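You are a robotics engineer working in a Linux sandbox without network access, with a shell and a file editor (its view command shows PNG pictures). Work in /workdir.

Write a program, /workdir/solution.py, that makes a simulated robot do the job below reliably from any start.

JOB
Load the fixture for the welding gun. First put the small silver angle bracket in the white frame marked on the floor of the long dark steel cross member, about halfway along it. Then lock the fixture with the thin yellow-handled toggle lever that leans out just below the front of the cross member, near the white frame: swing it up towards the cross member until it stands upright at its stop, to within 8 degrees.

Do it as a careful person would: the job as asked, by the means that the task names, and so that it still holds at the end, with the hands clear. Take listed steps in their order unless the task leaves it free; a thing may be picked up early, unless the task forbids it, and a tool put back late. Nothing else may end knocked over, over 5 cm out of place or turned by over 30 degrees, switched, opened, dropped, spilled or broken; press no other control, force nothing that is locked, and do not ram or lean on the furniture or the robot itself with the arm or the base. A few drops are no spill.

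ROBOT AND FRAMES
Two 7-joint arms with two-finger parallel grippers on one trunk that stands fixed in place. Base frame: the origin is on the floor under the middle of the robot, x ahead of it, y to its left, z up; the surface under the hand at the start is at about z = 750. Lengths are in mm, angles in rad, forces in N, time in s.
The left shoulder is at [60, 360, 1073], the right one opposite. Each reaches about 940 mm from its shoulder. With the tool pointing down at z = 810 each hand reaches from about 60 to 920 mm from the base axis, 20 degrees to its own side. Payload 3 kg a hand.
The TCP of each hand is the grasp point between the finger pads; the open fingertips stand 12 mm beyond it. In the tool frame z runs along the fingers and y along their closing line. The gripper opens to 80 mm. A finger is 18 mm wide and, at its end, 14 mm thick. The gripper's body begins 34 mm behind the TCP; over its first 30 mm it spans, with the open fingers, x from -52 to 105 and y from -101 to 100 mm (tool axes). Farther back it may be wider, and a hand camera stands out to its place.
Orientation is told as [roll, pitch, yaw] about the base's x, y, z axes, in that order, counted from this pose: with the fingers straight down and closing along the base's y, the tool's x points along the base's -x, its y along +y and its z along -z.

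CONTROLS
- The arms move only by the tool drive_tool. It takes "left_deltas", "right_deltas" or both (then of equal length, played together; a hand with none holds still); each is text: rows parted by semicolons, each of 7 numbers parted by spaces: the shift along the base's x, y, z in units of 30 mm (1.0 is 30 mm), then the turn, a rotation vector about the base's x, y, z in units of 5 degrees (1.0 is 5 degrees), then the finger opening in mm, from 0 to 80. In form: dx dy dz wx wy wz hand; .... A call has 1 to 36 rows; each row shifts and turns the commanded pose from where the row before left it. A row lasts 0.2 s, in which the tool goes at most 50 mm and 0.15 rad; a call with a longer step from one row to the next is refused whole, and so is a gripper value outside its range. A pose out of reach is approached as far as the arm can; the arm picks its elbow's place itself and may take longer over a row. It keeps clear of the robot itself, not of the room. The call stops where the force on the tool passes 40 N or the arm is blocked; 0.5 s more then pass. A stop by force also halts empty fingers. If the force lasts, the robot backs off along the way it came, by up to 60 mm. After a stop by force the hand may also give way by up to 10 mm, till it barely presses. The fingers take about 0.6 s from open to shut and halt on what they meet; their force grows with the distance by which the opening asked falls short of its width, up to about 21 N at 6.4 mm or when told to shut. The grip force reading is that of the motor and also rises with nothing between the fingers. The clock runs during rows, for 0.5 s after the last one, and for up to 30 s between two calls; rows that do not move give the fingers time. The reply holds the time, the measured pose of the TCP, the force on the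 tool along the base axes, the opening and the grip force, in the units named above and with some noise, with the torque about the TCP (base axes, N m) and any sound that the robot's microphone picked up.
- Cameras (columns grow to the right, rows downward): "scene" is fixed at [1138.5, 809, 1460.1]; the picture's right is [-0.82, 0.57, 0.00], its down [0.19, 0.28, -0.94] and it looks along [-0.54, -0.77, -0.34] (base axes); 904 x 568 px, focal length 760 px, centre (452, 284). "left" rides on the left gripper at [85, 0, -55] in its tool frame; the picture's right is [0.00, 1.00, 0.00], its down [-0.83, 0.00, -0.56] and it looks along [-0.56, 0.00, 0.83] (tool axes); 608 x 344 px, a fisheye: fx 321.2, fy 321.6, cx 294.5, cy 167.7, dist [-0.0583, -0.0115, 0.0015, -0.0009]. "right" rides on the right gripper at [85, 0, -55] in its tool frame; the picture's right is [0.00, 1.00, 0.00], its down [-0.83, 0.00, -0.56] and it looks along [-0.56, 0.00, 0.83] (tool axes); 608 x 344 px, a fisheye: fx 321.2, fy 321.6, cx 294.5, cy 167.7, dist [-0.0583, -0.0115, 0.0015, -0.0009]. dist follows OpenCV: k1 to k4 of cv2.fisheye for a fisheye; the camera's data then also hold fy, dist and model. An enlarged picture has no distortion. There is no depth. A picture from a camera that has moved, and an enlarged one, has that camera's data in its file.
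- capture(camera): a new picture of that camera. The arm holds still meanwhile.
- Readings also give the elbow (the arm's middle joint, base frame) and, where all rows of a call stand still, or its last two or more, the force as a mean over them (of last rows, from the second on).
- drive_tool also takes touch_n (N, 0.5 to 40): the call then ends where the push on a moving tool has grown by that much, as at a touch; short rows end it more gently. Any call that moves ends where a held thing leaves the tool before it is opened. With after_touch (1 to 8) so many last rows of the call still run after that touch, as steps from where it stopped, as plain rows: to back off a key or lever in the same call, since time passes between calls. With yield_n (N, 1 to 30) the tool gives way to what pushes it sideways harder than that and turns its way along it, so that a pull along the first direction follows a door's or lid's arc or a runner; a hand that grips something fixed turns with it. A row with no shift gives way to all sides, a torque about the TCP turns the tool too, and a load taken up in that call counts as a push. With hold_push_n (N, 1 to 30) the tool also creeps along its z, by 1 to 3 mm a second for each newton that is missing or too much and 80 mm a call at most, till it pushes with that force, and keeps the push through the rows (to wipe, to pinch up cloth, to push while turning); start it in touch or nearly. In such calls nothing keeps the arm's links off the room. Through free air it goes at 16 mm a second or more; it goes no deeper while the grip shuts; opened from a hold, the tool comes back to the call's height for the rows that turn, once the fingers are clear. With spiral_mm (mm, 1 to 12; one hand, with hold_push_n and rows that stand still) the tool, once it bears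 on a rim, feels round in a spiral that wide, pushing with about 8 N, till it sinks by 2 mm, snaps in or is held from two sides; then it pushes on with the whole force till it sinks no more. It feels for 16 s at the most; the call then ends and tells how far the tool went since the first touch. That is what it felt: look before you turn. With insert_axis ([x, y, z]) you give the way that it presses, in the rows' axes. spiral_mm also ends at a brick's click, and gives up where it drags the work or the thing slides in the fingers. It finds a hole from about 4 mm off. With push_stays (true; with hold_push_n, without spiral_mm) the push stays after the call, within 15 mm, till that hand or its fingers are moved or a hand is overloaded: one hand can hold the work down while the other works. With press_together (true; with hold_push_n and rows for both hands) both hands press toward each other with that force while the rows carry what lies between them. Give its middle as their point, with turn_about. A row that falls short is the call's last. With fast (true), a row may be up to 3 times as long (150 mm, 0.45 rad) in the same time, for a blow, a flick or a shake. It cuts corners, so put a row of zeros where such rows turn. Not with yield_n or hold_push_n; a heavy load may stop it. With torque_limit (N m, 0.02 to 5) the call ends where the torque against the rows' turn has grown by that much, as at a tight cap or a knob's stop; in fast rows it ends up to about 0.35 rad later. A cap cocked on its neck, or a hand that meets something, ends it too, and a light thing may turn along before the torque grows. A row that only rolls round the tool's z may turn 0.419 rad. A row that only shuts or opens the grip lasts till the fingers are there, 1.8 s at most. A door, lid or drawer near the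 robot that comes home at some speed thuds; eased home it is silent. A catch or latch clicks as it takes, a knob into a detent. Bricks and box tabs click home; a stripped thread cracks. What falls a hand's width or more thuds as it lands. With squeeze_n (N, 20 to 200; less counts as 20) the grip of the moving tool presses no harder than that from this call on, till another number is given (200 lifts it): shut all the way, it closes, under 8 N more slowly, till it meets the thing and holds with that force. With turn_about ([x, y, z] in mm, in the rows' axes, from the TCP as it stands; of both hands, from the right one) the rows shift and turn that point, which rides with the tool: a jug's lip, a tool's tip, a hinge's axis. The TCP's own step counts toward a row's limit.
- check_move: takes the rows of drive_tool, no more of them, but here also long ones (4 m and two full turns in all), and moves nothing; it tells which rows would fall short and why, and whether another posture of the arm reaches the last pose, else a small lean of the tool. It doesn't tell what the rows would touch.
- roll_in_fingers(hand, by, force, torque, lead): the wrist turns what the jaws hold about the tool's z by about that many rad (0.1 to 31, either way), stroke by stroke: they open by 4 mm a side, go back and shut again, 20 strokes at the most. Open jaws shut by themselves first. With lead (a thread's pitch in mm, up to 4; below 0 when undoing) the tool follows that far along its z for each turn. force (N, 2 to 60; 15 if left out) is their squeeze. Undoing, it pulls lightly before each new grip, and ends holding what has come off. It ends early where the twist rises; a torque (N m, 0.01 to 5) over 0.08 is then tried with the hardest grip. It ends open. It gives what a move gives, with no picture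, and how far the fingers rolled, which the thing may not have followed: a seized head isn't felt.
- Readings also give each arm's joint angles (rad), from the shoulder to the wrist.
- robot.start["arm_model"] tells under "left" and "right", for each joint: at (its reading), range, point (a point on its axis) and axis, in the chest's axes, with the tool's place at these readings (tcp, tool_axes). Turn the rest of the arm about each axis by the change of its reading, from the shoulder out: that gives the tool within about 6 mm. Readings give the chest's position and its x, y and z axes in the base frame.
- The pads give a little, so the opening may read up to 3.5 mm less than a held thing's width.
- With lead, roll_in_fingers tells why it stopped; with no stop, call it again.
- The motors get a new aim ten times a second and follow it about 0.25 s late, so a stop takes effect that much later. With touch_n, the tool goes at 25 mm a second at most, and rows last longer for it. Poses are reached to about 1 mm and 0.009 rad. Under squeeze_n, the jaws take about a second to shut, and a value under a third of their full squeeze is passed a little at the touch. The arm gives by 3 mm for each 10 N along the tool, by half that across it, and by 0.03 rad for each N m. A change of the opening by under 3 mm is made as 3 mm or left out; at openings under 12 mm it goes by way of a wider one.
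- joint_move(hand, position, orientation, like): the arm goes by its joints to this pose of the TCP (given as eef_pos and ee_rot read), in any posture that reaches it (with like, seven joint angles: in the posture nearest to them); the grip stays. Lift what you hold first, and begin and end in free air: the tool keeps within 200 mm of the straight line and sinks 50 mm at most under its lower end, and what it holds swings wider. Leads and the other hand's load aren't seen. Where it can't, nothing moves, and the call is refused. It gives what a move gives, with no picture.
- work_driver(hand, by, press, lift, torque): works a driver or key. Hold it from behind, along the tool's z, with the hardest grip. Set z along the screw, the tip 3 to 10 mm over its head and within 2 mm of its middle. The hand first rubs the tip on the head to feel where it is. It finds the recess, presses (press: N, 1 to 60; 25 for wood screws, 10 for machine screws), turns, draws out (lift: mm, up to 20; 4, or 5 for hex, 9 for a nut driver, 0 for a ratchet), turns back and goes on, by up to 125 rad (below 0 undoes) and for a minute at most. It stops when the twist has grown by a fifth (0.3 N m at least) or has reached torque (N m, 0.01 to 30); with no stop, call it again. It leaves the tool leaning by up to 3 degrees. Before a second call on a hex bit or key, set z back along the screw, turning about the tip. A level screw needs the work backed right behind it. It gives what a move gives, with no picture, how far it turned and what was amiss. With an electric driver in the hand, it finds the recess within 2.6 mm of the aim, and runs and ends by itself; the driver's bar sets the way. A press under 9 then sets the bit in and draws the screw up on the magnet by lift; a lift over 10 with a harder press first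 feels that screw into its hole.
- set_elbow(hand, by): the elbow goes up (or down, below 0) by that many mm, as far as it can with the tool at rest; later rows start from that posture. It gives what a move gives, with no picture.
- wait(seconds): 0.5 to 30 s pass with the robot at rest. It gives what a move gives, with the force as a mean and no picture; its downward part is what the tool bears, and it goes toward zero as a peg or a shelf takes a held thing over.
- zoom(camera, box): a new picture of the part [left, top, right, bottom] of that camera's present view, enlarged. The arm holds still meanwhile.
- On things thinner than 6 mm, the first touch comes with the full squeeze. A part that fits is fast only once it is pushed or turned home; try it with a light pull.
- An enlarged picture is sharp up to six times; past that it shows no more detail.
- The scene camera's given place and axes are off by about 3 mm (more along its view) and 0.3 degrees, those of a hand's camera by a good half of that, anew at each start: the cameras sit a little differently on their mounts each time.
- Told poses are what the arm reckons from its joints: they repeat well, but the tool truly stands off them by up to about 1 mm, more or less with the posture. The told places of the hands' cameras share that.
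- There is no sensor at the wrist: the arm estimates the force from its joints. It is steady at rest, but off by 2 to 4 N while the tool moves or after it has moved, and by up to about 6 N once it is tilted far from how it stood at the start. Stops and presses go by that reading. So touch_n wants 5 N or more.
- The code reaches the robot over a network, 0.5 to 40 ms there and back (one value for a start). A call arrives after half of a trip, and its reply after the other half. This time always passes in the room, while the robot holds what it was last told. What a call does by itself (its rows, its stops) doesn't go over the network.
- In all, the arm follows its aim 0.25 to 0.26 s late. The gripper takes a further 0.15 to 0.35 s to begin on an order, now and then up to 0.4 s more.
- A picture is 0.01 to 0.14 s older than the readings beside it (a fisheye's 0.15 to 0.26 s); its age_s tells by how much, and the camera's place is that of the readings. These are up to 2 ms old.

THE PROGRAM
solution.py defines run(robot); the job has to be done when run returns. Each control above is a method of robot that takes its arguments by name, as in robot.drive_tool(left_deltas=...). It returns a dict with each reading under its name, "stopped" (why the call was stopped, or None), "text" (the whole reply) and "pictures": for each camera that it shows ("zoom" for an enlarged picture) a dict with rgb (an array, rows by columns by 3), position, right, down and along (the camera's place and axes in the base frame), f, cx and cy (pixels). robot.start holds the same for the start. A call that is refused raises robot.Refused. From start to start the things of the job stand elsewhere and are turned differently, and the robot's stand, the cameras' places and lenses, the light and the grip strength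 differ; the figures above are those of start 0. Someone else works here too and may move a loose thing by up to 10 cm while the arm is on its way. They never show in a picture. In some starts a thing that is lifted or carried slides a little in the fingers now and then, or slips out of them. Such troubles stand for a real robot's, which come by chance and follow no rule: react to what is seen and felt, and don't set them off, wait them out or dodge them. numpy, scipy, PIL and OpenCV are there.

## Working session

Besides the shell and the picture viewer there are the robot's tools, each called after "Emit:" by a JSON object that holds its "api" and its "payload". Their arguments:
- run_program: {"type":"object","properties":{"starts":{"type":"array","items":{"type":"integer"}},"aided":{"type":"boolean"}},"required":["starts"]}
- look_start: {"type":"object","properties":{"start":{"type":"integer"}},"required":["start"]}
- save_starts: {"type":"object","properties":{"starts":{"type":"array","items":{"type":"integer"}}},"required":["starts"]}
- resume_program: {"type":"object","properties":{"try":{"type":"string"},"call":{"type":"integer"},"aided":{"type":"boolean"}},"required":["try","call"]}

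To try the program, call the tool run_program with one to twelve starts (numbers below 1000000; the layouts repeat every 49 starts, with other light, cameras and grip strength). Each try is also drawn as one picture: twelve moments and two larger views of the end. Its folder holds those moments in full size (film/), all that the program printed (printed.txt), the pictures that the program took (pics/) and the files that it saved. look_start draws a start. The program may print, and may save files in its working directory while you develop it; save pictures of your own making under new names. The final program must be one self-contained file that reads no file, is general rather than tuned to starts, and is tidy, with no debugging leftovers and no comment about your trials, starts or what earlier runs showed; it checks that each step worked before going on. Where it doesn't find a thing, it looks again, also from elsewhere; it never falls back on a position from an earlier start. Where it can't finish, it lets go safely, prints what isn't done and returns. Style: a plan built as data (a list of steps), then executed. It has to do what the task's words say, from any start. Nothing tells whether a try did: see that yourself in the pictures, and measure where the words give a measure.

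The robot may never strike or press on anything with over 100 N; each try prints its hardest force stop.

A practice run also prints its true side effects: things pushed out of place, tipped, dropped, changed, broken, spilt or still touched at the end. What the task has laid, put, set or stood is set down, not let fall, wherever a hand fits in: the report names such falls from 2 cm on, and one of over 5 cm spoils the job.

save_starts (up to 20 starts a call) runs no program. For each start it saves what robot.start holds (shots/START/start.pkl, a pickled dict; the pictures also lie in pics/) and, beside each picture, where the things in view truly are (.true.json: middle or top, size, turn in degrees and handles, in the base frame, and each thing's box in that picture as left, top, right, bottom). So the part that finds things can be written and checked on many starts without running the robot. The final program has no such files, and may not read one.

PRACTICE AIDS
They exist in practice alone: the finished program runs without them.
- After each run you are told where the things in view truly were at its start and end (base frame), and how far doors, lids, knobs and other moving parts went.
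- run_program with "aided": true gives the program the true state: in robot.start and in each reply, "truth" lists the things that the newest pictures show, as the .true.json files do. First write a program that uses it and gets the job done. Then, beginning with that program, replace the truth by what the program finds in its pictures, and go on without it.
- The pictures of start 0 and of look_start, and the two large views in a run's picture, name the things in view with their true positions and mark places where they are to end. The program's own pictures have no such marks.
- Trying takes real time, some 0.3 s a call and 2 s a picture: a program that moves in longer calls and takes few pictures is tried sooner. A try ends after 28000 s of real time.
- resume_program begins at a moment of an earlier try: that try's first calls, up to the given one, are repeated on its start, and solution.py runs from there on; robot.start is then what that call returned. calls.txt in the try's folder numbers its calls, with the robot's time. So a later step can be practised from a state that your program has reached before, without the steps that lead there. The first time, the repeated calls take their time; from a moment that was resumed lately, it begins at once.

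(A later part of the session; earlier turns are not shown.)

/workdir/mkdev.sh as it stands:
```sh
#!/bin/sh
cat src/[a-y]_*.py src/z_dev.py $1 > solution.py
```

```bash
cd /workdir && cat src/a_core.py src/b_models.py src/c_vision.py
```

```text
"""Load the welding fixture: set the angle bracket in the white frame, then lock the toggle lever.

Lengths are in mm and angles in degrees. A pose is a 4 x 4 matrix in the base frame.
"""
from collections import namedtuple
from functools import lru_cache, partial

import cv2
import numpy as np
from scipy.spatial.transform import Rotation

# ---------------------------------------------------------------- geometry

X, Y, Z = np.eye(3)
EDGE_SPACING = 2.5


def shift(x=0.0, y=0.0, z=0.0):
    pose = np.eye(4)
    pose[:3, 3] = x, y, z
    return pose


def turn(axis, angle):
    pose = np.eye(4)
    pose[:3, :3] = Rotation.from_rotvec(np.radians(angle) * np.asarray(axis, float)).as_matrix()
    return pose


def at(point, pose):
    """The pose with its origin put at the point."""
    pose = pose.copy()
    pose[:3, 3] = point
    return pose


def carry(pose, points):
    return np.asarray(points, float) @ pose[:3, :3].T + pose[:3, 3]


def inverse(pose):
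    return np.linalg.inv(pose)


def heading(pose):
    return np.degrees(np.arctan2(-pose[0, 1], pose[1, 1]))


def gap(a, b):
    """Distance and angle between two poses."""
    angle = Rotation.from_matrix(a[:3, :3] @ b[:3, :3].T).magnitude()
    return np.linalg.norm(a[:3, 3] - b[:3, 3]), np.degrees(angle)


def unit(v):
    return v / (np.linalg.norm(v, axis=-1, keepdims=True) + 1e-9)


class Shape:
    """Convex prisms and painted lines, with points spread along their edges."""

    def __init__(self, prisms=(), lines=()):
        self.solids, edges = [], list(lines)
        for base, rise in prisms:
            base, rise = np.array(base, float), np.array(rise, float)
            ahead = np.roll(base, -1, axis=0)
            edges += [*zip(base, ahead), *zip(base + rise, ahead + rise), *zip(base, base + rise)]
            normals = unit(np.vstack([np.cross(ahead - base, rise), rise, rise]))
            anchors = np.vstack([base, base[0], base[0] + rise])
            normals *= np.sign(np.sum(normals * (anchors - base.mean(0) - rise / 2), 1))[:, None]
            self.solids.append((normals, np.sum(normals * anchors, 1)))
        self.corners = np.array(edges, float).reshape(-1, 3)
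        points, steps = [], []
        for a, b in np.array(edges, float):
            n = int(round(np.linalg.norm(b - a) / EDGE_SPACING))
            if n > 1:
                points += [a + (b - a) * (i + 0.5) / n for i in range(n)]
                steps += [(b - a) / n] * n
        self.points, self.steps = np.array(points), np.array(steps)

    def hides(self, points, eye):
        """Which points lie behind a solid as seen from the eye, all in the shape's own frame."""
        hidden = np.zeros(len(points), bool)
        for normals, offsets in self.solids:
            rate = (eye - points) @ normals.T + 1e-9
            crossing = (offsets - 0.1 - points @ normals.T) / rate
            enter = np.where(rate < 0, crossing, 0).max(1)
            hidden |= enter < np.where(rate > 0, crossing, 1).min(1)
        return hidden

    def contains(self, points):
        return any(np.all(points @ normals.T < offsets, axis=1).any() for normals, offsets in self.solids)


def box(xs, ys, zs):
    base = [(xs[0], ys[0]), (xs[1], ys[0]), (xs[1], ys[1]), (xs[0], ys[1])]
    return [(x, y, zs[0]) for x, y in base], (0, 0, zs[1] - zs[0])


def loop(points):
    return list(zip(points, np.roll(points, -1, axis=0)))


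def circle(radius, corners):
    angles = np.linspace(0, 2 * np.pi, corners, endpoint=False)
    return radius * np.c_[np.cos(angles), np.sin(angles)]


# ---------------------------------------------------------------- what the things look like

TABLE_Z = 750.0

# The bracket's origin is the middle of its foot's underside; x runs from the toe to the upright.
FOOT = [(20.1, -25), (20.1, 25), (-16, 25), (-22, 19.3), (-22, -19.3), (-16, -25)]
UPRIGHT = [(-25, 0), (25, 0), (25, 34), (16, 44), (-16, 44), (-25, 34)]
BRACKET = Shape(
    prisms=[([(x, y, 0) for x, y in FOOT], 1.9 * Z),
            ([(20.1, y, z) for y, z in UPRIGHT], 1.9 * X),
            ([(20.1, y, 28 + z) for y, z in circle(7.5, 6)], -7 * X)],
    lines=[line for x in (13.1, 22) for line in loop([(x, y, 28 + z) for y, z in circle(4, 6)])])
BRACKET_MIDDLE = np.array([8.0, 0.0, 14.0])
RESTING = [np.eye(4), turn(Y, 90), turn(X, 90), turn(X, -90), turn(Y, -135)]
LEGS_SWAPPED = shift(22) @ turn(unit(Z - X), 180) @ shift(-22)

# The frame's origin is where the bracket's origin belongs; its thick bar marks the upright's side.
FRAME = Shape(lines=[line for outline in (
    [(-28, -31), (34, -31), (34, 31), (-28, 31)],
    [(-25.5, -28.5), (26.5, -28.5), (26.5, 28.5), (-25.5, 28.5)],
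    *(circle(radius, 14) + (0, side) for radius in (11.2, 14) for side in (-50, 50)),
) for line in loop([(x, y, 0) for x, y in outline])])

# The lever's origin is its pivot; z runs along the handle and y along the pivot's axis.
HANDLE = Shape([box((-5.5, 5.5), (-7.5, 7.5), (20, 68))])
LEVER_FROM_FRAME = np.array([-165.0, -105.0, -90.0])


def fixture_height(x, y):
    """Upper bound of the fixture round the frame, in the frame's own axes."""
    wall = np.where((y > -79) & (y < 51), 33.0, 49.0)
    floor = np.where((y > -135) & (y < 150), 0.0, 150.0)
    return np.select([x < -325, x < -88, x < -70, x < 70], [-np.inf, -20.0, wall, floor], 60.0)


DOWN = np.diag([-1.0, 1.0, -1.0, 1.0])
CAMERA_MOUNT = [box((20, 105), (-25, 25), (-75, -34)), box((-52, -20), (-17, 17), (-82, -46))]
WRIST = [box((-42, 42), (-42, 42), (-270, -110))]


@lru_cache(maxsize=None)
def hand_shape(opening, whole=True):
    """Fingers and palm in the tool's frame; whole adds the camera mount and the wrist."""
    parts = [box((-21, 21), (-101, 101), (-110, -34))]
    for side in (-1, 1):
        inner = opening / 2
        parts.append(box((-9, 9), (side * inner, side * (inner + 14)), (-12, 12)))
        link = [(inner, -12), (inner + 14, -8), (inner + 38, -34), (inner + 14, -34)]
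        parts.append(([(-9, side * y, z) for y, z in link], 18 * X))
    return Shape(parts + (CAMERA_MOUNT + WRIST if whole else []))


# ---------------------------------------------------------------- fitting shapes to pictures

class View:
    """A picture with its camera, and the fingers that may hide something in it."""

    def __init__(self, picture, fingers=None):
        self.rgb = np.ascontiguousarray(picture["rgb"])
        self.eye = np.array(picture["position"], float)
        self.axes = np.array([picture["right"], picture["down"], picture["along"]], float)
        self.focal = np.array([picture["f"], picture.get("fy", picture["f"])], float)
        self.centre = np.array([picture["cx"], picture["cy"]], float)
        self.fisheye = picture["dist"] if picture.get("model") == "fisheye" else None
        self.size = np.array(self.rgb.shape[1::-1])
        self.fingers = fingers
        self.heeded = np.ones(self.rgb.shape[:2], bool)
        self.grains = {}

    def project(self, points):
        local = (np.asarray(points, float) - self.eye) @ self.axes.T
        if self.fisheye is None:
            return self.centre + self.focal * local[..., :2] / np.maximum(local[..., 2:], 1e-3)
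        angle = np.arctan2(np.linalg.norm(local[..., :2], axis=-1, keepdims=True), local[..., 2:])
        angle = np.minimum(angle, 1.4)
        bent = angle * (1 + sum(k * angle ** (2 * i + 2) for i, k in enumerate(self.fisheye)))
        return self.centre + self.focal * bent * unit(local[..., :2])

    def pixels_per_mm(self, point):
        return self.focal[0] / np.linalg.norm(np.asarray(point) - self.eye)

    def sees(self, points):
        pixels = self.project(points)
        seen = np.all((pixels > 2) & (pixels < self.size - 3), axis=-1)
        if self.fingers:
            tool, shape = self.fingers
            seen &= ~shape.hides(carry(inverse(tool), points), carry(inverse(tool), self.eye))
        return seen

    def sample(self, image, pixels):
        return cv2.remap(image, pixels.astype(np.float32), None, cv2.INTER_LINEAR)

    def grain(self, blur):
        """Edge strength (0 to 1) and direction as a doubled angle, spread over blur pixels."""
        blur = 2 ** (round(2 * np.log2(blur)) / 2) if blur > 0.7 else 0
        if 0 not in self.grains:
            image = cv2.GaussianBlur(np.sqrt(self.rgb.astype(np.float32)), (0, 0), 0.9)
            gx, gy = cv2.Sobel(image, -1, 1, 0), cv2.Sobel(image, -1, 0, 1)
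            energy = (gx * gx + gy * gy).sum(2)
            weak = 6 * np.median(energy) + 0.3
            around = cv2.dilate(energy, np.ones((3, 3)))
            field = np.dstack([(gx * gx - gy * gy).sum(2), 2 * (gx * gy).sum(2)])
            self.grains[0] = field * (self.heeded / (around + weak))[..., None]
        if blur not in self.grains:
            self.grains[blur] = cv2.GaussianBlur(self.grains[0], (0, 0), blur) * np.hypot(1, blur / 1.2)
        return self.grains[blur]

    def edges(self, shape, pose, every=1):
        """The shape's visible edge points, their normals in the picture and their lengths in mm.

        Edges that fall together in the picture share their length.
        """
        points, steps = shape.points[::every], shape.steps[::every] @ pose[:3, :3].T
        shown = ~shape.hides(points, carry(inverse(pose), self.eye))
        points = carry(pose, points)
        shown &= self.sees(points)
        points, steps = points[shown], steps[shown]
        starts, ends = self.project([points, points + every * steps]) / self.pixels_per_mm(pose[:3, 3])
        lengths, tangents = np.linalg.norm(ends - starts, axis=1), unit(ends - starts)
        normals = tangents[:, ::-1] * (1, -1)
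        along, across = (axes @ starts.T - np.sum(axes * starts, 1)[:, None] for axes in (tangents, normals))
        span = every * EDGE_SPACING
        near = np.clip(1 - np.abs(along) / span, 0, 1) * np.clip(1.3 - np.abs(across), 0, 1)
        crowding = (near * (np.abs(normals @ normals.T) > 0.9)) @ lengths / span
        return points, normals, lengths / np.maximum(crowding, 1)

    def support(self, pixels, normals, blur):
        """How well the picture bears out edges with these normals, from 0 to 1."""
        if not pixels.size:
            return np.zeros(pixels.shape[:-1])
        field = self.sample(self.grain(blur), pixels)
        nx, ny = normals.T
        match = field[..., 0] * (nx * nx - ny * ny) + field[..., 1] * 2 * nx * ny
        return np.clip(match * np.clip(3 * match / (np.linalg.norm(field, axis=-1) + 1e-6) - 2, 0, 1), 0, 1)


Fit = namedtuple("Fit", "pose share score")
EXPECTED_SUPPORT = 0.35
ANY_WAY, LEVEL = (1, 1, 1, 1, 1, 1), (1, 1, 1, 0, 0, 1)
SHIFTING, SLIDING = (1, 1, 1, 0, 0, 0), (1, 1, 0, 0, 0, 1)


def best_of(fits):
    return max(fits, key=lambda fit: fit.score)


def rate(shape, pose, views):
    """The share of the shape's edges that the views bear out, and a score to rank poses by."""
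    found = total = 0.0
    for view in views:
        points, normals, lengths = view.edges(shape, pose)
        offsets = np.array([-0.7, 0, 0.7])[:, None, None] * normals
        found += view.support(view.project(points) + offsets, normals, 0).max(0) @ lengths
        total += lengths.sum()
    return Fit(pose, found / max(total, 60), (found - EXPECTED_SUPPORT * total) / len(views))


def refine(shape, pose, views, reach=4.0, free=ANY_WAY):
    """Pull the shape's edges onto those in the views. free: shifts along and turns about x, y, z."""
    free = np.array(free) * (1, 1, 1, 0.04, 0.04, 0.04)
    spread = np.linspace(-2, 2, 13)
    for width in np.geomspace(reach, 0.35, 12):
        pivot = carry(pose, shape.points.mean(0))
        normal, pull = 0.5 * np.eye(6), np.zeros(6)
        for view in views:
            points, normals, lengths = view.edges(shape, pose)
            scale = view.pixels_per_mm(pivot)
            pixels, offsets = view.project(points), spread * max(width * scale, 1.0)
            support = view.support(pixels + offsets[:, None, None] * normals, normals, width * scale / 4)
            belief = support ** 2 * np.exp(-spread ** 2 / 2)[:, None] + 1e-6
            errors = offsets @ belief / belief.sum(0) / scale
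            weights = lengths * belief.max(0)
            moves = np.stack([np.sum((view.project(points + d) - pixels) * normals, 1) for d in (X, Y, Z)], 1)
            slopes = np.hstack([moves, np.cross(points - pivot, moves)]) * free / scale
            normal += slopes.T @ (slopes * weights[:, None])
            pull += slopes.T @ (weights * errors)
        step = 1.3 * free * np.linalg.solve(normal, pull)
        pose = shift(*(pivot + step[:3])) @ turn(step[3:], np.degrees(1)) @ shift(*-pivot) @ pose
    return rate(shape, pose, views)


def search(shape, poses, views, extent, pitch=3.0, keep=24, free=ANY_WAY):
    """Slide each pose by up to the extent along x and y; refine the best and return the winner."""
    xs, ys = (np.arange(-half, half + 0.1, pitch) for half in extent)
    slides = np.array([(x, y, 0) for x in xs for y in ys])
    ranked = []
    for pose in poses:
        scores = np.zeros(len(slides))
        for view in views:
            points, normals, lengths = view.edges(shape, pose, every=2)
            blur = 0.5 * pitch * view.pixels_per_mm(pose[:3, 3])
            support = view.support(view.project(slides[:, None] + points), normals, blur)
            scores += (support - EXPECTED_SUPPORT) @ lengths
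        ranked.append((scores.max(), shift(*slides[scores.argmax()]) @ pose))
    ranked.sort(key=lambda entry: -entry[0])
    best = best_of(refine(shape, pose, views, 1.3 * pitch, free) for _, pose in ranked[:keep])
    return best_of([best, refine(shape, best.pose, views, 2.0, free)])
```

```bash
cd /workdir && cat src/d_table.py src/e_arm.py src/f_grips.py
```

```text
def grow(mask, cells):
    disc = cv2.getStructuringElement(cv2.MORPH_ELLIPSE, (2 * cells + 1,) * 2)
    return cv2.dilate(mask.astype(np.uint8), disc) > 0


def hues(image, blur):
    """The shares of red, green and blue in each pixel."""
    image = cv2.GaussianBlur(image.astype(np.float32), (0, 0), blur)
    return cv2.split(image / (image.sum(2, keepdims=True) + 20))


def grey_only(view, point):
    """Heed only the edges in and round patches of grey, for things at about this point."""
    red, green, blue = hues(view.rgb, 2.0)
    coloured = (np.abs(red - green) > 0.09) | (np.abs(green - blue) > 0.07)
    scale = view.pixels_per_mm(point)
    view.heeded = grow(~grow(coloured, round(1.5 * scale)), round(14 * scale))
    return view


def yellow_only(view):
    red, green, blue = cv2.split(view.rgb.astype(np.float32))
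    yellow = (np.minimum(red, 1.25 * green) - blue) / (red + green + blue + 30)
    view.rgb = view.rgb * np.clip((yellow - 0.17) / 0.1, 0, 1)[..., None]
    return view


def lying(attitude, spot):
    """The bracket in this attitude with its middle over the spot and its lowest point level with it."""
    pose = at((0, 0, 0), attitude)
    middle, lowest = carry(pose, BRACKET_MIDDLE), carry(pose, BRACKET.corners)[:, 2].min()
    return at((spot[0] - middle[0], spot[1] - middle[1], spot[2] - lowest), pose)


def tell_legs_apart(fit, views):
    """The better of the fit and its look-alike, rated view by view, as views disagree a little."""
    fits = []
    for pose in (fit.pose, refine(BRACKET, fit.pose @ LEGS_SWAPPED, views).pose):
        _, shares, scores = zip(*(refine(BRACKET, pose, [view], 1.5, SHIFTING) for view in views))
        fits.append(Fit(pose, np.mean(shares), np.mean(scores)))
    return best_of(fits)


def find_resting(views, spot, extent=(24, 24)):
    """The bracket near the spot, lying on any of its sides."""
    poses = [lying(turn(Z, yaw) @ rest, spot) for rest in RESTING for yaw in range(0, 360, 10)]
    return tell_legs_apart(search(BRACKET, poses, views, extent), views)


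def find_leaning(views, spot):
    """The bracket near the spot in any attitude, as when it is propped up on something."""
    tilts = np.degrees(np.arccos(np.linspace(-0.8, 0.995, 130)))
    leans = [turn(Y, tilt) @ turn(Z, 137.508 * i) for i, tilt in enumerate(tilts)]
    poses = [lying(turn(Z, yaw) @ lean, spot) for lean in leans for yaw in range(0, 360, 18)]
    return tell_legs_apart(search(BRACKET, poses, views, (16, 16), 4.0, keep=60), views)


class TableMap:
    """The table seen from above in square cells, sorted by colour."""

    CELL, CORNER, CELLS = 2.0, np.array([140.0, -640.0]), (270, 640)
    MAP_Z = TABLE_Z + 14

    def __init__(self, view):
        self.view = view
        self.places = self.CORNER + self.CELL * np.dstack(np.indices(self.CELLS))
        points = np.dstack([self.places, np.full(self.CELLS, self.MAP_Z)])
        self.seen = ~grow(~view.sees(points.reshape(-1, 3)).reshape(self.CELLS), 8)
        red, green, blue = hues(view.sample(view.rgb, view.project(points)), 0.6)
        cast = np.median((green - blue)[self.seen])
        warmth = green - blue - cast
        self.blue = self.seen & (warmth < -0.05) & (red < green)
        self.warm = self.seen & (warmth > 0.03)
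        self.grey = self.seen & (np.abs(red - green - cast / 2) < 0.06) & (np.abs(warmth) < 0.03)
        self.trays = np.zeros(self.CELLS, np.uint8)
        for outline in cv2.findContours(grow(self.blue, 1).astype(np.uint8), cv2.RETR_EXTERNAL,
                                        cv2.CHAIN_APPROX_SIMPLE)[0]:
            if cv2.contourArea(outline) * self.CELL ** 2 > 8000:
                cv2.fillConvexPoly(self.trays, cv2.convexHull(outline), 1)
        self.trays = self.trays > 0
        self.heights = np.zeros(self.CELLS)

    def cells(self, points):
        index = np.round((points[..., :2] - self.CORNER) / self.CELL).astype(int)
        return np.clip(index, 0, np.array(self.CELLS) - 1)

    def grey_spots(self, first, count=4):
        """Where the bracket may be: patches of grey in a tray, or grey that the first map lacks."""
        fixed = grow(first.grey & ~first.trays | ~first.seen & ~self.trays, 4)
        amount = cv2.GaussianBlur(self.grey.astype(np.float32), (0, 0), 7)
        bulk = cv2.blur(self.grey.astype(np.float32), (61, 61)) > 0.45
        fresh = cv2.GaussianBlur((self.grey & ~fixed).astype(np.float32), (0, 0), 7)
        weight = np.where(grow(bulk, 10), 0.2 * fresh, fresh + 0.1 * amount)
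        for _ in range(count):
            place = self.places.reshape(-1, 2)[weight.argmax()]
            weight[np.linalg.norm(self.places - place, axis=2) < 40] = 0
            yield np.append(place, TABLE_Z + 1.5)

    def measure_heights(self, bracket):
        """Estimate how high everything but the bracket stands; things count as a bit higher than wide."""
        rays = carry(bracket, BRACKET.corners) - self.view.eye
        shadow = self.view.eye + rays * (self.MAP_Z - self.view.eye[2]) / rays[:, 2:]
        own = np.zeros(self.CELLS, np.uint8)
        cv2.fillConvexPoly(own, cv2.convexHull(self.cells(shadow)[:, ::-1].astype(np.int32)), 1)
        things = (self.grey & ~grow(self.trays, 2) | grow(self.warm, 2)) & ~grow(own, 3)
        radii = cv2.distanceTransform(things.astype(np.uint8), cv2.DIST_L2, 3) * self.CELL
        count, labels = cv2.connectedComponents(things.astype(np.uint8))
        self.heights = np.where(self.trays, np.where(grow(~self.trays, 3), 18.0, 3.0), 0.0)
        for label in range(1, count):
            thing = labels == label
            if thing.sum() * self.CELL ** 2 > 300 or self.warm[thing].sum() > 3:
                self.heights[grow(thing, 1)] = np.clip(2.4 * radii[thing].max(), 24, 110)

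    def height(self, points):
        cells = self.cells(points)
        return TABLE_Z + self.heights[cells[..., 0], cells[..., 1]]

    def free_spots(self, near, count=2):
        """Places on the bare table with room round them, not far from the given one."""
        bare = self.seen & (self.heights == 0) & (self.places[..., 0] < 630)
        room = cv2.distanceTransform(bare.astype(np.uint8), cv2.DIST_L2, 5) * self.CELL
        merit = np.minimum(room, 100) - 0.15 * np.linalg.norm(self.places - near, axis=2)
        for _ in range(count):
            place = self.places.reshape(-1, 2)[merit.argmax()]
            merit[np.linalg.norm(self.places - place, axis=2) < 50] = -np.inf
            yield np.append(place, TABLE_Z)


# ---------------------------------------------------------------- the arms

class Setback(Exception):
    """A step did not work out."""


class Mishap(Setback):
    """The bracket slipped or was moved; the way of doing the step was not at fault."""


def tool_pose(point, tilt=0.0, spin=180.0):
    """Fingers leaning forward by the tilt; at a spin of 180 the camera is on their far side."""
    return at(point, turn(Y, -tilt) @ turn(Z, spin) @ DOWN)


class Arm:
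    WRIST_BACK, WRIST_ASIDE, STRETCH = 207.0, 88.0, 717.0
    EASY_POSTURE = [0.4, -0.7, 0.3, 2.4, -0.4, 1.2, -2.3]

    def __init__(self, robot, side):
        self.robot, self.side, self.sign = robot, side, 1 if side == "left" else -1
        self.reading, self.asked = robot.start, 80.0
        self.shoulder = np.add(robot.start["chest position"], robot.start["arm_model"][side]["point"][0])
        self.first_view, self.first_pose = View(robot.start["pictures"][side]), self.pose

    @property
    def pose(self):
        pose = shift(*self.reading[self.side + "_eef_pos"])
        pose[:3, :3] = Rotation.from_euler("xyz", self.reading[self.side + "_ee_rot"]).as_matrix()
        return pose @ DOWN

    @property
    def opening(self):
        return self.reading[self.side + "_opening"]

    def wrist(self, tool):
        """From the shoulder to the point on the tool's axis that the wrist joint circles."""
        return tool[:3, 3] - self.WRIST_BACK * tool[:3, 2] - self.shoulder

    def reaches(self, tool):
        x, y, z = self.wrist(tool) @ tool[:3, :3]
        return np.hypot(z, np.hypot(x, y) - self.WRIST_ASIDE) <= self.STRETCH

    def lean_and_spin(self, tool):
        """The tool's lean from straight down (a rotation vector) and its spin, inward, from -120 to 240."""
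        lean = unit(np.cross(-Z, tool[:3, 2])) * np.degrees(np.arccos(np.clip(-tool[2, 2], -1, 1)))
        spin = -self.sign * heading(turn(-lean, 1) @ tool @ DOWN)
        return lean, (spin + 120) % 360 - 120

    def swing(self, start, end):
        """Poses that lead from start to end, going round the way that the wrist can."""
        (lean0, spin0), (lean1, spin1) = self.lean_and_spin(start), self.lean_and_spin(end)
        parts = np.ceil(abs(spin1 - spin0) / 60) if gap(start, end)[1] > 15 else 1
        return [at((start + share * (end - start))[:3, 3], turn(lean0 + share * (lean1 - lean0), 1)
                   @ turn(Z, -self.sign * (spin0 + share * (spin1 - spin0))) @ DOWN)
                for share in np.arange(1, parts) / max(parts, 1)] + [end]

    def rows(self, poses, stride, angle):
        rows, last = [], self.pose
        for goal in poses:
            for pose in self.swing(last, goal):
                step = (pose - last)[:3, 3]
                spin = Rotation.from_matrix(pose[:3, :3] @ last[:3, :3].T).as_rotvec(degrees=True)
                n = int(np.ceil(max(np.linalg.norm(step) / stride, np.linalg.norm(spin) / angle, 1)))
                rows += [" ".join(f"{v:.4f}" for v in (*step / n / 30, *spin / n / 5, self.asked))] * n
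                last = pose
        return rows

    def still(self, count):
        return [f"0 0 0 0 0 0 {self.asked}"] * count

    def drive(self, rows, **options):
        """Play the rows; returns why the arm stopped, if it did."""
        for first in range(0, len(rows), 36):
            deltas = {self.side + "_deltas": ";".join(rows[first:first + 36])}
            self.reading = self.robot.drive_tool(**deltas, **options)
            if self.reading["stopped"]:
                break
        return self.reading["stopped"]

    def can_move(self, *poses):
        deltas = {self.side + "_deltas": ";".join(self.rows(poses, 1000, 90))}
        try:
            return "fall short" not in self.robot.check_move(**deltas)["text"]
        except self.robot.Refused:
            return False

    def steer(self, *poses, stride=45.0):
        """Go through the poses in free air as far as the arm can, and come to rest."""
        return self.drive(self.rows(poses, stride, 8) + self.still(3))

    def move(self, *poses, stride=45.0, within=6.0):
        """Go through the poses in free air; the hand has to arrive at the last."""
        stopped = self.steer(*poses, stride=stride)
        distance, angle = gap(self.pose, poses[-1])
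        if stopped or distance > within or angle > within:
            raise Setback(stopped or f"the {self.side} hand fell short of its aim")

    def unwind(self, pose):
        """Go to a pose in free air by the joints, into a posture far from their limits."""
        angles = Rotation.from_matrix((pose @ DOWN)[:3, :3]).as_euler("xyz")
        self.reading = self.robot.joint_move(hand=self.side, position=pose[:3, 3].tolist(),
                                             orientation=angles.tolist(), like=self.EASY_POSTURE)
        self.move(pose)

    def feel(self, pose, force, stride=4.0):
        """Go slowly towards the pose; tells whether the hand touched something on the way."""
        return bool(self.drive(self.rows([pose], stride, 2), touch_n=force))

    def grip(self, opening):
        self.asked = float(opening)
        self.drive(self.still(7))

    def view(self, picture):
        return View(picture, (self.pose, hand_shape(round(max(self.opening, 0)), whole=False)))

    def look(self):
        return self.view(self.robot.capture(camera=self.side)["pictures"][self.side])

    def look_at(self, point, width):
        """An enlarged picture of a field of about this width round the point."""
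        point, size = carry(self.first_pose @ inverse(self.pose), point), self.first_view.size
        half = np.clip(width / 2 * self.first_view.pixels_per_mm(point), 51, size.min() / 2)
        middle = np.clip(self.first_view.project(point), half, size - half)
        field = [int(v) for v in (*(middle - half), *(middle + half))]
        return self.view(self.robot.zoom(camera=self.side, box=field)["pictures"]["zoom"])


# ---------------------------------------------------------------- ways to hold the bracket

Grip = namedtuple("Grip", "tool width cost")
SPARE_OPENING = 22
UPRIGHT_SIDES = np.array([21.0, 0.0, 34.5])
CONTACTS = [(UPRIGHT_SIDES, Y, 50), ((-11, 0, 1), Y, 50), ((17, 0, 5), Y, 50),
            ((21, 20, 24), X, 2), ((21, -20, 24), X, 2)]


def make_grip(contact, attitude, width, depth):
    """The fingertips reach past the contact by the depth; the tool is given in the bracket's frame."""
    return Grip(at(contact, attitude) @ shift(z=depth - 12), width, 1.5 * (depth < 12) + 3 * (width < 10))


def placing_grip(tilt):
    """High on the upright's sides with the hand leaning back, so that it clears the member's wall."""
    return make_grip(UPRIGHT_SIDES, tool_pose((0, 0, 0), tilt), 50, 7)


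@lru_cache(maxsize=None)
def all_grips():
    grips = [make_grip(contact, turn(axis, angle) @ turn(Z, spin + 90 * axis[0]) @ DOWN, width, depth)
             for contact, axis, width in CONTACTS
             for angle in range(0, 360, 10) for spin in (0, 180) for depth in (7, 12)]
    return [grip for grip in grips if not any(
        hand_shape(grip.width + spare).contains(carry(inverse(grip.tool), BRACKET.points))
        for spare in (1, SPARE_OPENING))]


def on_its_toe(lean):
    """The bracket in the frame with its heel raised, set forward by what it slides back as it settles."""
    slide = 0.2 * lean
    return shift(slide - 22) @ turn(Y, -lean) @ shift(22)


# Attitudes to let the bracket go in, with their costs: it settles on its foot or, failing that, on its back.
RELEASES = [
    *((turn(Y, lean), cost) for lean, cost in ((0, 0), (14, 1), (24, 2), (30, 3.5), (-15, 1), (-30, 3), (-45, 8))),
    *((turn(X, lean), cost) for lean, cost in ((15, 1.5), (-15, 1.5), (28, 4), (-28, 4))),
    *((turn(Y, lean), cost) for lean, cost in ((-58, 12), (90, 9), (75, 10), (110, 11), (130, 14))),
]


def releases_for(grip):
    """Those of the attitudes at which the fingers point far enough down."""
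    return [(attitude, cost) for attitude, cost in RELEASES if (attitude @ grip.tool)[2, 2] < -0.53]
```

```bash
cd /workdir && cat src/g_job.py
```

```text
# ---------------------------------------------------------------- the job

GOOD_FIT, FAIR_SCORE, SURE_SCORE = 0.5, 60, 95
PLACE_TOLERANCE, TURN_TOLERANCE, LEVER_TOLERANCE = 4.0, 6.0, 5.0
PLACING_TILTS = range(46, 29, -1)
TABLE_END = 645.0


def above(pose, height):
    return shift(z=height) @ pose


def middle(bracket):
    return carry(bracket, BRACKET_MIDDLE)


class Job:
    def __init__(self, robot):
        self.arms = {side: Arm(robot, side) for side in ("left", "right")}
        self.arm = None
        self.frame = self.bracket = self.lever = None
        self.table = self.first_table = None
        self.grip = self.held = None
        self.failed_picks = []

    # ---- places and clearances

    def survey_pose(self, x=390, y=130, z=1230):
        return tool_pose((x, y * self.arm.sign, z), 26)

    def staging_pose(self):
        return tool_pose((490, 140 * self.arm.sign, 950), 42)

    def gate_pose(self):
        """Between the table and the fixture, higher than either."""
        return tool_pose((560, 0.8 * self.frame[1, 3], 1180), 45)

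    def over_member_pose(self):
        return self.frame @ tool_pose((-58, 0, 135), 54)

    def in_member(self, point):
        return carry(inverse(self.frame), point)[0] > -80

    def fixture_room(self, points):
        x, y, z = carry(inverse(self.frame), points).T
        return (z - fixture_height(x, y)).min()

    def awkwardness(self, tool, opening):
        """A cost for working with the hand at this pose; infinite where it cannot."""
        lean, spin = self.arm.lean_and_spin(tool)
        if np.linalg.norm(lean) > 58 or not -112 < spin < 232 or not self.arm.reaches(tool):
            return np.inf
        hand = carry(tool, hand_shape(opening).points)
        if hand[:, 2].min() < TABLE_Z + 1 or self.fixture_room(hand) < 0.5:
            return np.inf
        cramped = max(0.0, 200 - np.linalg.norm(self.arm.wrist(tool)[:2])) / 20
        tight = max(0.0, 6 - (hand[:, 2] - self.table.height(hand)).min()) / 2
        return np.sum((lean / 30 + 0.6 * Y) ** 2) + abs(spin - 150) / 120 + cramped ** 2 + min(tight ** 2, 10 + tight)

    def placing_pose(self, held):
        """The tool's pose that sets the bracket, held like this, most nearly flat in the frame, and its cost."""
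        for lean in np.arange(2, 34, 0.5):
            tool = self.frame @ on_its_toe(lean) @ inverse(held)
            if self.arm.reaches(tool):
                room = self.fixture_room(carry(tool, hand_shape(72).points))
                return tool, lean / 2 + 1.5 * max(0, 6 - room) if room > 0.5 else np.inf
        return None, np.inf

    # ---- moving about

    def retreat(self):
        """Lift the hand clear of whatever it is working on and bring it over the table."""
        arm, pose = self.arm, self.arm.pose
        if pose[0, 3] < TABLE_END:
            return arm.steer(above(pose, max(0, 900 - pose[2, 3])), stride=20)
        if self.frame is None:
            return arm.steer(self.survey_pose())
        rise = max(0, 80 + (self.frame - pose)[2, 3])
        if self.in_member(pose[:3, 3]):
            arm.steer(shift(-0.3 * rise, 0, rise) @ pose, stride=15)
            arm.steer(self.over_member_pose())
        else:
            arm.steer(shift(-min(rise, 70), 0, rise) @ pose, stride=20)
        return arm.steer(self.gate_pose())

    def go_up(self, pose):
        """Go to a pose high over the table, by a straight way if the arm can, and ease its posture."""
        self.retreat()
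        if self.arm.can_move(pose):
            self.arm.steer(pose)
        if self.arm.pose[0, 3] > TABLE_END + 60 or self.arm.pose[2, 3] < 850:
            raise Setback("the hand cannot get clear")
        self.arm.unwind(pose)

    def make_way(self, *poses):
        """Get ready to go through these poses at the fixture; wound-up joints are eased over the table."""
        gate = [self.gate_pose()] if self.arm.pose[0, 3] < TABLE_END else []
        if not self.arm.can_move(*gate, *poses):
            self.go_up(self.survey_pose())
        if self.arm.pose[0, 3] < TABLE_END and gap(self.arm.pose, self.gate_pose())[0] > 10:
            self.arm.move(self.gate_pose(), within=25)

    # ---- the white frame

    def find_frame(self):
        for side, x, y in (("left", 720, 280), ("right", 720, 280), ("left", 740, 60), ("right", 740, 60),
                           ("left", 740, 480), ("right", 740, 480)):
            self.take_arm(side)
            self.arm.move(tool_pose((x, y * self.arm.sign, 1290), 70), within=25)
            aim = np.array([x + 240, y * self.arm.sign, 1050])
            poses = [at(aim + z * Z, np.eye(4)) for z in range(-60, 61, 15)]
            fit = search(FRAME, poses, [self.arm.look_at(aim, 500)], (120, 230), keep=5, free=LEVEL)
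            if fit.share > GOOD_FIT:
                fit = refine(FRAME, fit.pose, [self.arm.look_at(fit.pose[:3, 3], 170)], free=LEVEL)
            self.arm.move(self.survey_pose(), within=25)
            if fit.share > GOOD_FIT:
                self.frame = fit.pose
                return self.take_arm("left" if self.frame[1, 3] > 0 else "right")
        raise Setback("the white frame was not found")

    def take_arm(self, side):
        """Park the other arm and bring this one over the table."""
        if self.arm is not self.arms[side]:
            self.arm, other = self.arms[side], self.arms["right" if side == "left" else "left"]
            other.move(at((380, 450 * other.sign, 1330), other.pose), within=60)
            self.arm.unwind(self.survey_pose())

    # ---- finding the bracket

    def find_bracket(self):
        if self.pinching():
            raise Setback("the bracket could not be set down")
        self.arm.grip(72)
        looks = [partial(self.look_on_table, *place) for place in ((390, 130), (470, -80), (470, 340), (560, 130))]
        if self.bracket is not None:
            looks.insert(0 if self.in_member(middle(self.bracket)) else 2, self.look_in_member)
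        for look in looks:
            fit = look()
            if fit.share > GOOD_FIT and fit.score > FAIR_SCORE:
                self.bracket = fit.pose
                return
        raise Setback("the bracket was not found")

    def look_at_spot(self, spot):
        return grey_only(self.arm.look_at(spot + 15 * Z, 130), spot)

    def sight_bracket(self, spots):
        """The spot that looks most like the bracket, with the view of it."""
        views, sightings = {}, []
        for find in (find_resting, find_leaning):
            for i, spot in enumerate(spots):
                views[i] = views.get(i) or self.look_at_spot(spot)
                sightings.append((find([views[i]], spot).score, i))
                if sightings[-1][0] > SURE_SCORE:
                    return spot, views[i]
        return spots[max(sightings)[1]], views[max(sightings)[1]]

    def look_on_table(self, x, y):
        """Survey the table from high up, then fix the bracket's pose with a second view from beside it."""
        self.go_up(self.survey_pose(x, y))
        self.table = TableMap(self.arm.look())
        self.first_table = self.first_table or self.table
        spot, view = self.sight_bracket(list(self.table.grey_spots(self.first_table)))
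        aside = spot[1] + (110 if spot[1] > self.arm.pose[1, 3] else -110)
        self.arm.steer(tool_pose((np.clip(spot[0], 400, 540), np.clip(aside, -330, 330), 1060), 26))
        views = [view, self.look_at_spot(spot)]
        fit = find_resting(views, spot)
        if fit.score < SURE_SCORE:
            fit = best_of([fit, find_leaning(views, spot)])
        self.table.measure_heights(fit.pose)
        return fit

    def look_in_member(self):
        self.make_way(self.over_member_pose())
        views = []
        for side in (-40, 40):
            self.arm.move(shift(y=side) @ self.over_member_pose(), within=15)
            views.append(self.arm.look_at(self.frame[:3, 3], 300))
        return find_resting(views, self.frame[:3, 3], (54, 120))

    def track(self):
        """Look at the bracket from where the hand is; it has to be about where it was."""
        view = self.arm.look_at(middle(self.bracket), 110)
        fit = search(BRACKET, [self.bracket], [view], (10, 10), 2.0)
        fit = best_of([fit, *(refine(BRACKET, above(self.bracket, z), [view]) for z in (0, -4, 4))])
        distance, angle = gap(fit.pose, self.bracket)
        if fit.share < GOOD_FIT or distance > 14 or angle > 10:
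            raise Mishap("the bracket is not where it was")
        self.bracket = fit.pose

    # ---- picking it up

    def fetch_bracket(self):
        """Take the bracket in the placing grip; if it lies badly for that, first stand it up afresh."""
        for _ in range(5):
            self.find_bracket()
            if self.pick_for_placing():
                return
            self.pick_to_stand_up()
        raise Setback("the bracket would not come to lie within reach of the placing grip")

    def pick_cost(self, grip):
        tool = self.bracket @ grip.tool
        retries = sum(distance < 15 and angle < 25 for distance, angle in (gap(tool, p) for p in self.failed_picks))
        return self.awkwardness(tool, grip.width + SPARE_OPENING) + 4 * retries + grip.cost

    def ways_in(self, tool):
        """Ways from where the hand is down to just above the tool pose."""
        if self.in_member(tool[:3, 3]):
            return [[shift(-15, 0, 50) @ tool]]
        descent = [above(tool, 120), above(tool, 55)]
        return [descent, [self.staging_pose(), *descent]]

    def ways_out(self, tool, onward):
        """Ways from just above the tool pose that end with the poses onward."""
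        if self.in_member(tool[:3, 3]):
            return [[self.over_member_pose(), self.gate_pose(), *onward]]
        return [[above(tool, 70), *onward], [above(tool, 120), *onward], [self.staging_pose(), *onward]]

    def route(self, tool, *onwards):
        """The first ways to the tool pose and on along one of the onwards that the arm can take, or None."""
        for way_in in self.ways_in(tool):
            if self.arm.can_move(*way_in, tool):
                for way_out in (way for onward in onwards for way in self.ways_out(tool, onward)):
                    if self.arm.can_move(*way_in, tool, way_in[-1], *way_out):
                        return way_in, way_out
        return None

    def climbs(self):
        """Ways up to the height of the gate, first those over bare table."""
        if self.in_member(middle(self.bracket)):
            return [[]]
        spots = [*self.table.free_spots(self.staging_pose()[:2, 3]), self.staging_pose()[:3, 3]]
        return [[tool_pose((x, y, z), 42) for z in (920, 1180)] for x, y, _ in spots]

    def pick_for_placing(self):
        if self.bracket[2, 2] < 0.9:
            return False
        grips = [placing_grip(tilt) for tilt in PLACING_TILTS]
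        placing = np.array([self.placing_pose(inverse(grip.tool))[1] for grip in grips])
        costs = placing + [self.pick_cost(grip) for grip in grips]
        usable = [i for i in np.argsort(costs) if costs[i] < placing.min() + 12]
        for i in usable[:9:2]:
            route = self.route(self.bracket @ grips[i].tool, *self.climbs())
            if route:
                self.pick(grips[i], route[0])
                self.carry_along(*route[1])
                return True
        return False

    def releases(self, grip):
        """Tool poses over bare table at which to let the bracket go, with their costs, best first."""
        options = []
        for spot in self.table.free_spots(self.staging_pose()[:2, 3]):
            for attitude, cost in releases_for(grip):
                for yaw in range(-150, 181, 30):
                    tool = lying(turn(Z, yaw) @ attitude, spot) @ grip.tool
                    total = cost + min(abs(yaw) / 15, 5) + self.awkwardness(tool, grip.width + SPARE_OPENING)
                    if np.isfinite(total):
                        options.append((total, tool))
        return sorted(options, key=lambda option: option[0])

    def pick_to_stand_up(self):
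        picks = [(self.pick_cost(grip), grip) for grip in all_grips() if releases_for(grip)]
        picks.sort(key=lambda pick: pick[0] + min(cost for _, cost in releases_for(pick[1])))
        plans = [(cost + more, grip, release)
                 for cost, grip in picks[:40] if np.isfinite(cost) for more, release in self.releases(grip)[:2]]
        for _, grip, release in sorted(plans, key=lambda plan: plan[0])[:40]:
            route = self.route(self.bracket @ grip.tool, [above(release, 70), above(release, 15), release])
            if route:
                self.pick(grip, route[0])
                self.carry_along(*route[1][:-1])
                return self.set_down(release)
        raise Setback("the hand cannot get at the bracket")

    def pick(self, grip, way_in):
        arm = self.arm
        self.failed_picks.append(self.bracket @ grip.tool)
        arm.grip(grip.width + SPARE_OPENING)
        arm.move(*way_in)
        self.track()
        tool = self.bracket @ grip.tool
        arm.move(above(tool, 35), stride=15)
        if arm.feel(tool, 9):
            raise Setback("the fingers met something on their way down to the bracket")
        arm.move(tool)
        self.track()
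        arm.move(self.bracket @ grip.tool)
        arm.grip(0)
        self.grip, self.held = grip, inverse(arm.pose) @ self.bracket
        if not self.holding():
            self.let_go()
            raise Setback("the fingers did not close on the bracket")
        self.failed_picks.pop()
        self.carry_along(way_in[-1], stride=15)

    def pinching(self):
        """Whether anything is between the shut fingers."""
        return self.grip is not None and self.arm.opening > 0.5

    def holding(self):
        return self.pinching() and -6 < self.arm.opening - self.grip.width < 9

    def carry_along(self, *poses, stride=35):
        try:
            self.arm.move(*poses, stride=stride)
        except Setback:
            self.arm.grip(0)
            if self.holding():
                raise
        self.bracket = self.arm.pose @ self.held
        if not self.holding():
            raise Mishap("the bracket slipped in or out of the fingers")

    def let_go(self):
        self.arm.grip(min(max(self.grip.width, self.arm.opening) + SPARE_OPENING, 80))
        self.grip = None

    def set_down(self, tool):
        """Lower the bracket until it touches, then open the fingers."""
        self.arm.feel(above(tool, -3), 6, stride=2)
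        self.let_go()

    def put_aside(self):
        """Get the hand free and clear; a bracket that is still in it is set down on the table."""
        if self.pinching():
            self.retreat()
            for _, release in self.releases(self.grip._replace(tool=inverse(self.held)))[:20]:
                if self.arm.can_move(above(release, 100), release):
                    self.arm.move(above(release, 100), above(release, 50), stride=35, within=15)
                    self.set_down(release)
                    break
        if not self.pinching():
            self.grip = None
        self.go_up(self.survey_pose())

    # ---- setting it in the frame

    def measure_held(self, view):
        """See how the bracket sits in the fingers now; it may have turned or slid there."""
        tool = self.arm.pose
        pads = tool @ shift(z=5)
        guesses = [pads @ turn(Y, angle) @ inverse(pads) @ tool @ self.held for angle in range(-30, 31, 2)]
        fit = search(BRACKET, guesses, [view], (7.5, 1.5), 1.5, keep=10)
        if fit.share < GOOD_FIT - 0.1:
            raise Setback("the bracket cannot be made out in the fingers")
        self.bracket, self.held = fit.pose, inverse(tool) @ fit.pose

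    def aim(self):
        tool, cost = self.placing_pose(self.held)
        if np.isinf(cost):
            raise Setback("the bracket sits badly in the fingers")
        return tool

    def carry_to_frame(self):
        self.make_way(self.over_member_pose(), above(self.aim(), 35), self.aim())
        self.carry_along(self.over_member_pose())
        self.measure_held(self.arm.look_at(middle(self.bracket), 100))
        fit = refine(FRAME, self.frame, [self.arm.look_at(self.frame[:3, 3], 170)], free=LEVEL)
        if fit.share < GOOD_FIT:
            raise Setback("the white frame cannot be made out from close by")
        self.frame = fit.pose

    def set_in_frame(self):
        self.carry_along(shift(-10, 0, 35) @ self.aim(), stride=20)
        for height in (14, 5):
            self.carry_along(above(self.aim(), height), stride=8)
            self.measure_held(self.arm.look_at(middle(self.bracket), 100))
        self.carry_along(above(self.aim(), 3), stride=8)
        self.set_down(self.aim())

    def check_bracket(self):
        self.arm.move(shift(-15, 0, 50) @ self.arm.pose, stride=15)
        view = self.arm.look_at(self.frame[:3, 3], 150)
        fit = search(BRACKET, [self.frame @ turn(Z, yaw) for yaw in (-10, 0, 10)], [view], (12, 12), 2.0, free=SLIDING)
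        offset = inverse(self.frame) @ fit.pose
        if fit.share < GOOD_FIT or np.abs(offset[:2, 3]).max() > PLACE_TOLERANCE or abs(heading(offset)) > TURN_TOLERANCE:
            raise Setback("the bracket does not sit in the frame")
        self.bracket = fit.pose

    # ---- the lever

    def lever_angle(self):
        handle = (inverse(self.frame) @ self.lever)[:3, 2]
        return np.degrees(np.arctan2(-handle[0], handle[2]))

    def pivot(self):
        """The lever's pivot, in the fixture's attitude; until it is seen, where such a fixture has it."""
        return at(carry(self.frame, LEVER_FROM_FRAME) if self.lever is None else self.lever[:3, 3], self.frame)

    def lever_hand(self, point, tilt):
        """The hand at a point from the pivot, turned out of the arm's own plane so that the wrist stays bent."""
        aside = self.arm.sign * (self.arm.shoulder - self.pivot()[:3, 3])[1]
        yaw = self.arm.sign * np.interp(aside, (40, 140), (10, 0))
        return self.pivot() @ at(point, turn(Z, yaw) @ tool_pose((0, 0, 0), tilt))

    def behind_handle(self, angle, distance):
        """The fingertips at this distance behind the handle's axis, when the lever leans by the angle."""
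        return self.lever_hand(carry(turn(Y, -angle), (-distance, 0, 58)), 65) @ shift(-7, 0, -10)

    def find_lever(self):
        pivot = self.pivot()
        for back, height, extent in ((125, 165, 40), (160, 200, 120)):
            lookouts = [self.lever_hand((-back, side * self.arm.sign, height), 55) for side in (80, -80)]
            self.make_way(*lookouts)
            views = []
            for lookout in lookouts:
                self.arm.move(lookout, within=25)
                views.append(yellow_only(self.arm.look_at(carry(pivot, (-20, 0, 30)), 110 + 2 * extent)))
            poses = [above(pivot, z) @ turn(Y, -angle) for z in range(-24, 25, 8) for angle in range(0, 80, 10)]
            fit = search(HANDLE, poses, views, (extent, extent), 4.0, free=(1, 1, 1, 0, 1, 0))
            if fit.share > GOOD_FIT:
                self.lever = fit.pose
                return
        raise Setback("the lever was not found")

    def swing_lever(self):
        """Push the handle round its pivot with the tips of the shut fingers."""
        start = self.behind_handle(self.lever_angle(), 14)
        way_in = [shift(-45, 0, 50) @ start, start @ shift(z=-30)]
        arc = [self.behind_handle(angle, 7) for angle in np.linspace(max(self.lever_angle() - 10, 0), 0, 4)]
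        self.make_way(*way_in, start, *arc)
        self.arm.grip(0)
        self.arm.move(*way_in, stride=30)
        if self.arm.feel(start, 10):
            raise Setback("the fingers met something on their way to the lever")
        for pose in arc:
            if self.arm.feel(pose, 15):
                break
        self.arm.move(shift(-70, 0, 50) @ self.arm.pose, stride=20, within=25)
        self.arm.grip(72)

    def check_lever(self):
        self.find_lever()
        if abs(self.lever_angle()) > LEVER_TOLERANCE:
            raise Setback(f"the lever still leans by {self.lever_angle():.0f} degrees")

    def clear_hands(self):
        self.retreat()
        if self.arm.pose[0, 3] > TABLE_END + 60:
            raise Setback("the hand is still near the fixture")


# Each step: what it is for, how it is done, the step to go back to if it fails, and how often.
Step = namedtuple("Step", "aim action back_to retries")
PLAN = [
    Step("find the white frame", Job.find_frame, Job.find_frame, 1),
    Step("pick up the bracket", Job.fetch_bracket, Job.fetch_bracket, 6),
    Step("carry the bracket to the cross member", Job.carry_to_frame, Job.fetch_bracket, 3),
    Step("set the bracket in the white frame", Job.set_in_frame, Job.fetch_bracket, 3),
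    Step("see that the bracket sits in the frame", Job.check_bracket, Job.fetch_bracket, 3),
    Step("find the lever", Job.find_lever, Job.find_lever, 1),
    Step("swing the lever upright", Job.swing_lever, Job.find_lever, 2),
    Step("see that the lever stands upright", Job.check_lever, Job.find_lever, 2),
    Step("take the hands clear", Job.clear_hands, Job.clear_hands, 1),
]
MISHAPS_BORNE = 30


def attempt(job, action, refused):
    """Do the action; returns what went wrong, or None."""
    try:
        action(job)
    except (Setback, refused) as trouble:
        return trouble
    return None


def run(robot):
    job, actions = Job(robot), [step.action for step in PLAN]
    retries, mishaps, index = [step.retries for step in PLAN], 0, 0
    while index < len(PLAN):
        step = PLAN[index]
        trouble = attempt(job, step.action, robot.Refused)
        if trouble is None:
            index += 1
            continue
        print(f"Could not {step.aim}: {trouble}")
        attempt(job, Job.put_aside, robot.Refused)
        if isinstance(trouble, Mishap) and mishaps < MISHAPS_BORNE:
            mishaps += 1
        elif retries[index] > 0:
            retries[index] -= 1
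        else:
            print("Not done: " + "; ".join(step.aim for step in PLAN[index:]))
            return
        index = actions.index(step.back_to)
    print("The bracket is in the white frame and the lever is locked.")
```

```bash
cd /workdir && cat src/z_dev.py; ./mkdev.sh; python -c "import ast;ast.parse(open('solution.py').read())"; nproc; uptime
```

```text
# ======== practice-only logging ========
import pickle, time, functools, traceback
_LOG = open('log.txt', 'w'); _S = {'truth': {}, 't': 0, 'job': None, 'views': []}
def _log(*a): _LOG.write('%6.1f ' % _S['t'] + ' '.join(str(x) for x in a) + '\n'); _LOG.flush()
def _d(p): return '%s t%.1f y%.1f' % (carry(p, [0, 0, 22]).round(1).tolist(), np.degrees(np.arccos(np.clip(p[2, 2], -1, 1))), (heading(p) + 90) % 360 - 180)
def _tb():
    t = _S['truth'].get('reinforcing bracket'); return t and '%s t%s y%s' % (t['centre'], t['tilt'], t['yaw'])
def _tool(p):
    l, s = Arm.lean_and_spin(type('A', (), {'sign': -1}), p); return '%s lean%s spin%.0f' % (p[:3, 3].round(0).tolist(), l[:2].round(0).tolist(), s)
class _Spy:
    def __init__(s, r): s._r = r; s.start = r.start; s.Refused = r.Refused
    def __getattr__(s, n):
        def f(**k):
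            o = getattr(s._r, n)(**k); _S['t'] = o.get('t', _S['t'])
            if n in ('zoom', 'capture'):
                for t in o.get('truth', []): _S['truth'][t['name']] = t
            if n == 'check_move':
                _S['checks'] = _S.get('checks', 0) + 1
                if 'fall short' in o['text']: _log('  check:', o['text'][:150])
            if o.get('stopped'): _log('  stop:', o['stopped'][:90])
            return o
        return f
def _wrap(cls, name, after):
    f = getattr(cls, name)
    @functools.wraps(f)
    def g(self, *a, **k):
        r = f(self, *a, **k); after(self, r, *a); return r
    setattr(cls, name, g)
def _keep(self, view, *a):
    _S['views'].append(dict(t=_S['t'], rgb=view.rgb, cam=(view.eye, view.axes, view.focal, view.centre, view.fisheye), tool=self.pose, opening=self.opening, truth=dict(_S['truth']), aim=a))
_wrap(Arm, 'look_at', _keep); _wrap(Arm, 'look', _keep)
_shares = []
_refine0, _search0 = refine, search
def refine(*a, **k):
    f = _refine0(*a, **k); _shares.append(f); return f
def search(shape, *a, **k):
    f = _search0(shape, *a, **k); _log('  search', {id(FRAME): 'frame', id(HANDLE): 'handle', id(BRACKET): 'bracket'}[id(shape)], len(a[0]), len(a[1]), _d(f.pose), '%.2f %.0f' % (f.share, f.score)); return f
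_wrap(Job, 'find_bracket', lambda j, r: _log('found', _d(j.bracket), '| true', _tb()))
_wrap(Job, 'track', lambda j, r, *a: _log('track', _d(j.bracket), '%.2f' % max(_shares[-5:], key=lambda f: f.score).share, '| true', _tb()))
_wrap(Job, 'measure_held', lambda j, r, *a: _log('held', _d(j.bracket), '%.2f' % _shares[-1].share, '| true', _tb(), 'cost %.1f' % j.placing_pose(j.held)[1], 'th0 %.1f' % np.degrees(np.arctan2(j.held[2, 0], -j.held[2, 2])), 'o', j.arm.opening))
_wrap(Job, 'route', lambda j, r, t, *a: r and _log('route', _tool(t), '->', _tool(r[1][-1]), len(r[0]), len(r[1]), 'cost %.1f' % j.awkwardness(t, 72)))
_wrap(Job, 'set_down', lambda j, r, t: _log('let go', _tool(j.arm.pose), 'aim', t[:3, 3].round(1).tolist()))
_wrap(Job, 'find_lever', lambda j, r: _log('lever', j.lever[:3, 3].round(1), '%.1f' % j.lever_angle(), '| true', (lambda t: t and (t['pivot'], t['now']))(_S['truth'].get('yellow toggle lever'))))
_attempt0 = attempt
def attempt(job, action, refused):
    t0 = time.time(); n = len(_shares); r = _attempt0(job, action, refused)
    extra = ''
    if action.__name__ in ('find_frame', 'carry_to_frame') and job.frame is not None: extra = '%s y%.1f %.2f' % (job.frame[:3, 3].round(1), heading(job.frame), _shares[-1].share)
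    if r and len(_shares) > n: extra += ' last fit %s %.2f | true %s' % (_d(_shares[-1].pose), _shares[-1].share, _tb())
    _log('==', action.__name__, r or 'ok', extra, job.arm and np.round(job.arm.reading[job.arm.side + '_joint angles'], 1).tolist(), '(%.0fs real)' % (time.time() - t0)); return r
_run0 = run
def run(robot):
    try: _run0(_Spy(robot))
    except Exception: _log(traceback.format_exc()); raise
    finally: pickle.dump(_S['views'], open('views.pkl', 'wb'))
_move0 = Arm.move
def _move(self, *poses, **k):
    try: return _move0(self, *poses, **k)
    except Setback as e:
        _log('  move failed', _tool(self.pose), 'aim', _tool(poses[-1]), self.reading[self.side + '_joint angles']); raise
Arm.move = _move
_tla = tell_legs_apart
def tell_legs_apart(fit, views):
    f = _tla(fit, views); _log('  legs', _d(f.pose), '%.2f %.0f' % (f.share, f.score)); return f
2
 02:44:01 up  5:29,  0 users,  load average: 0.02, 0.19, 0.28
```

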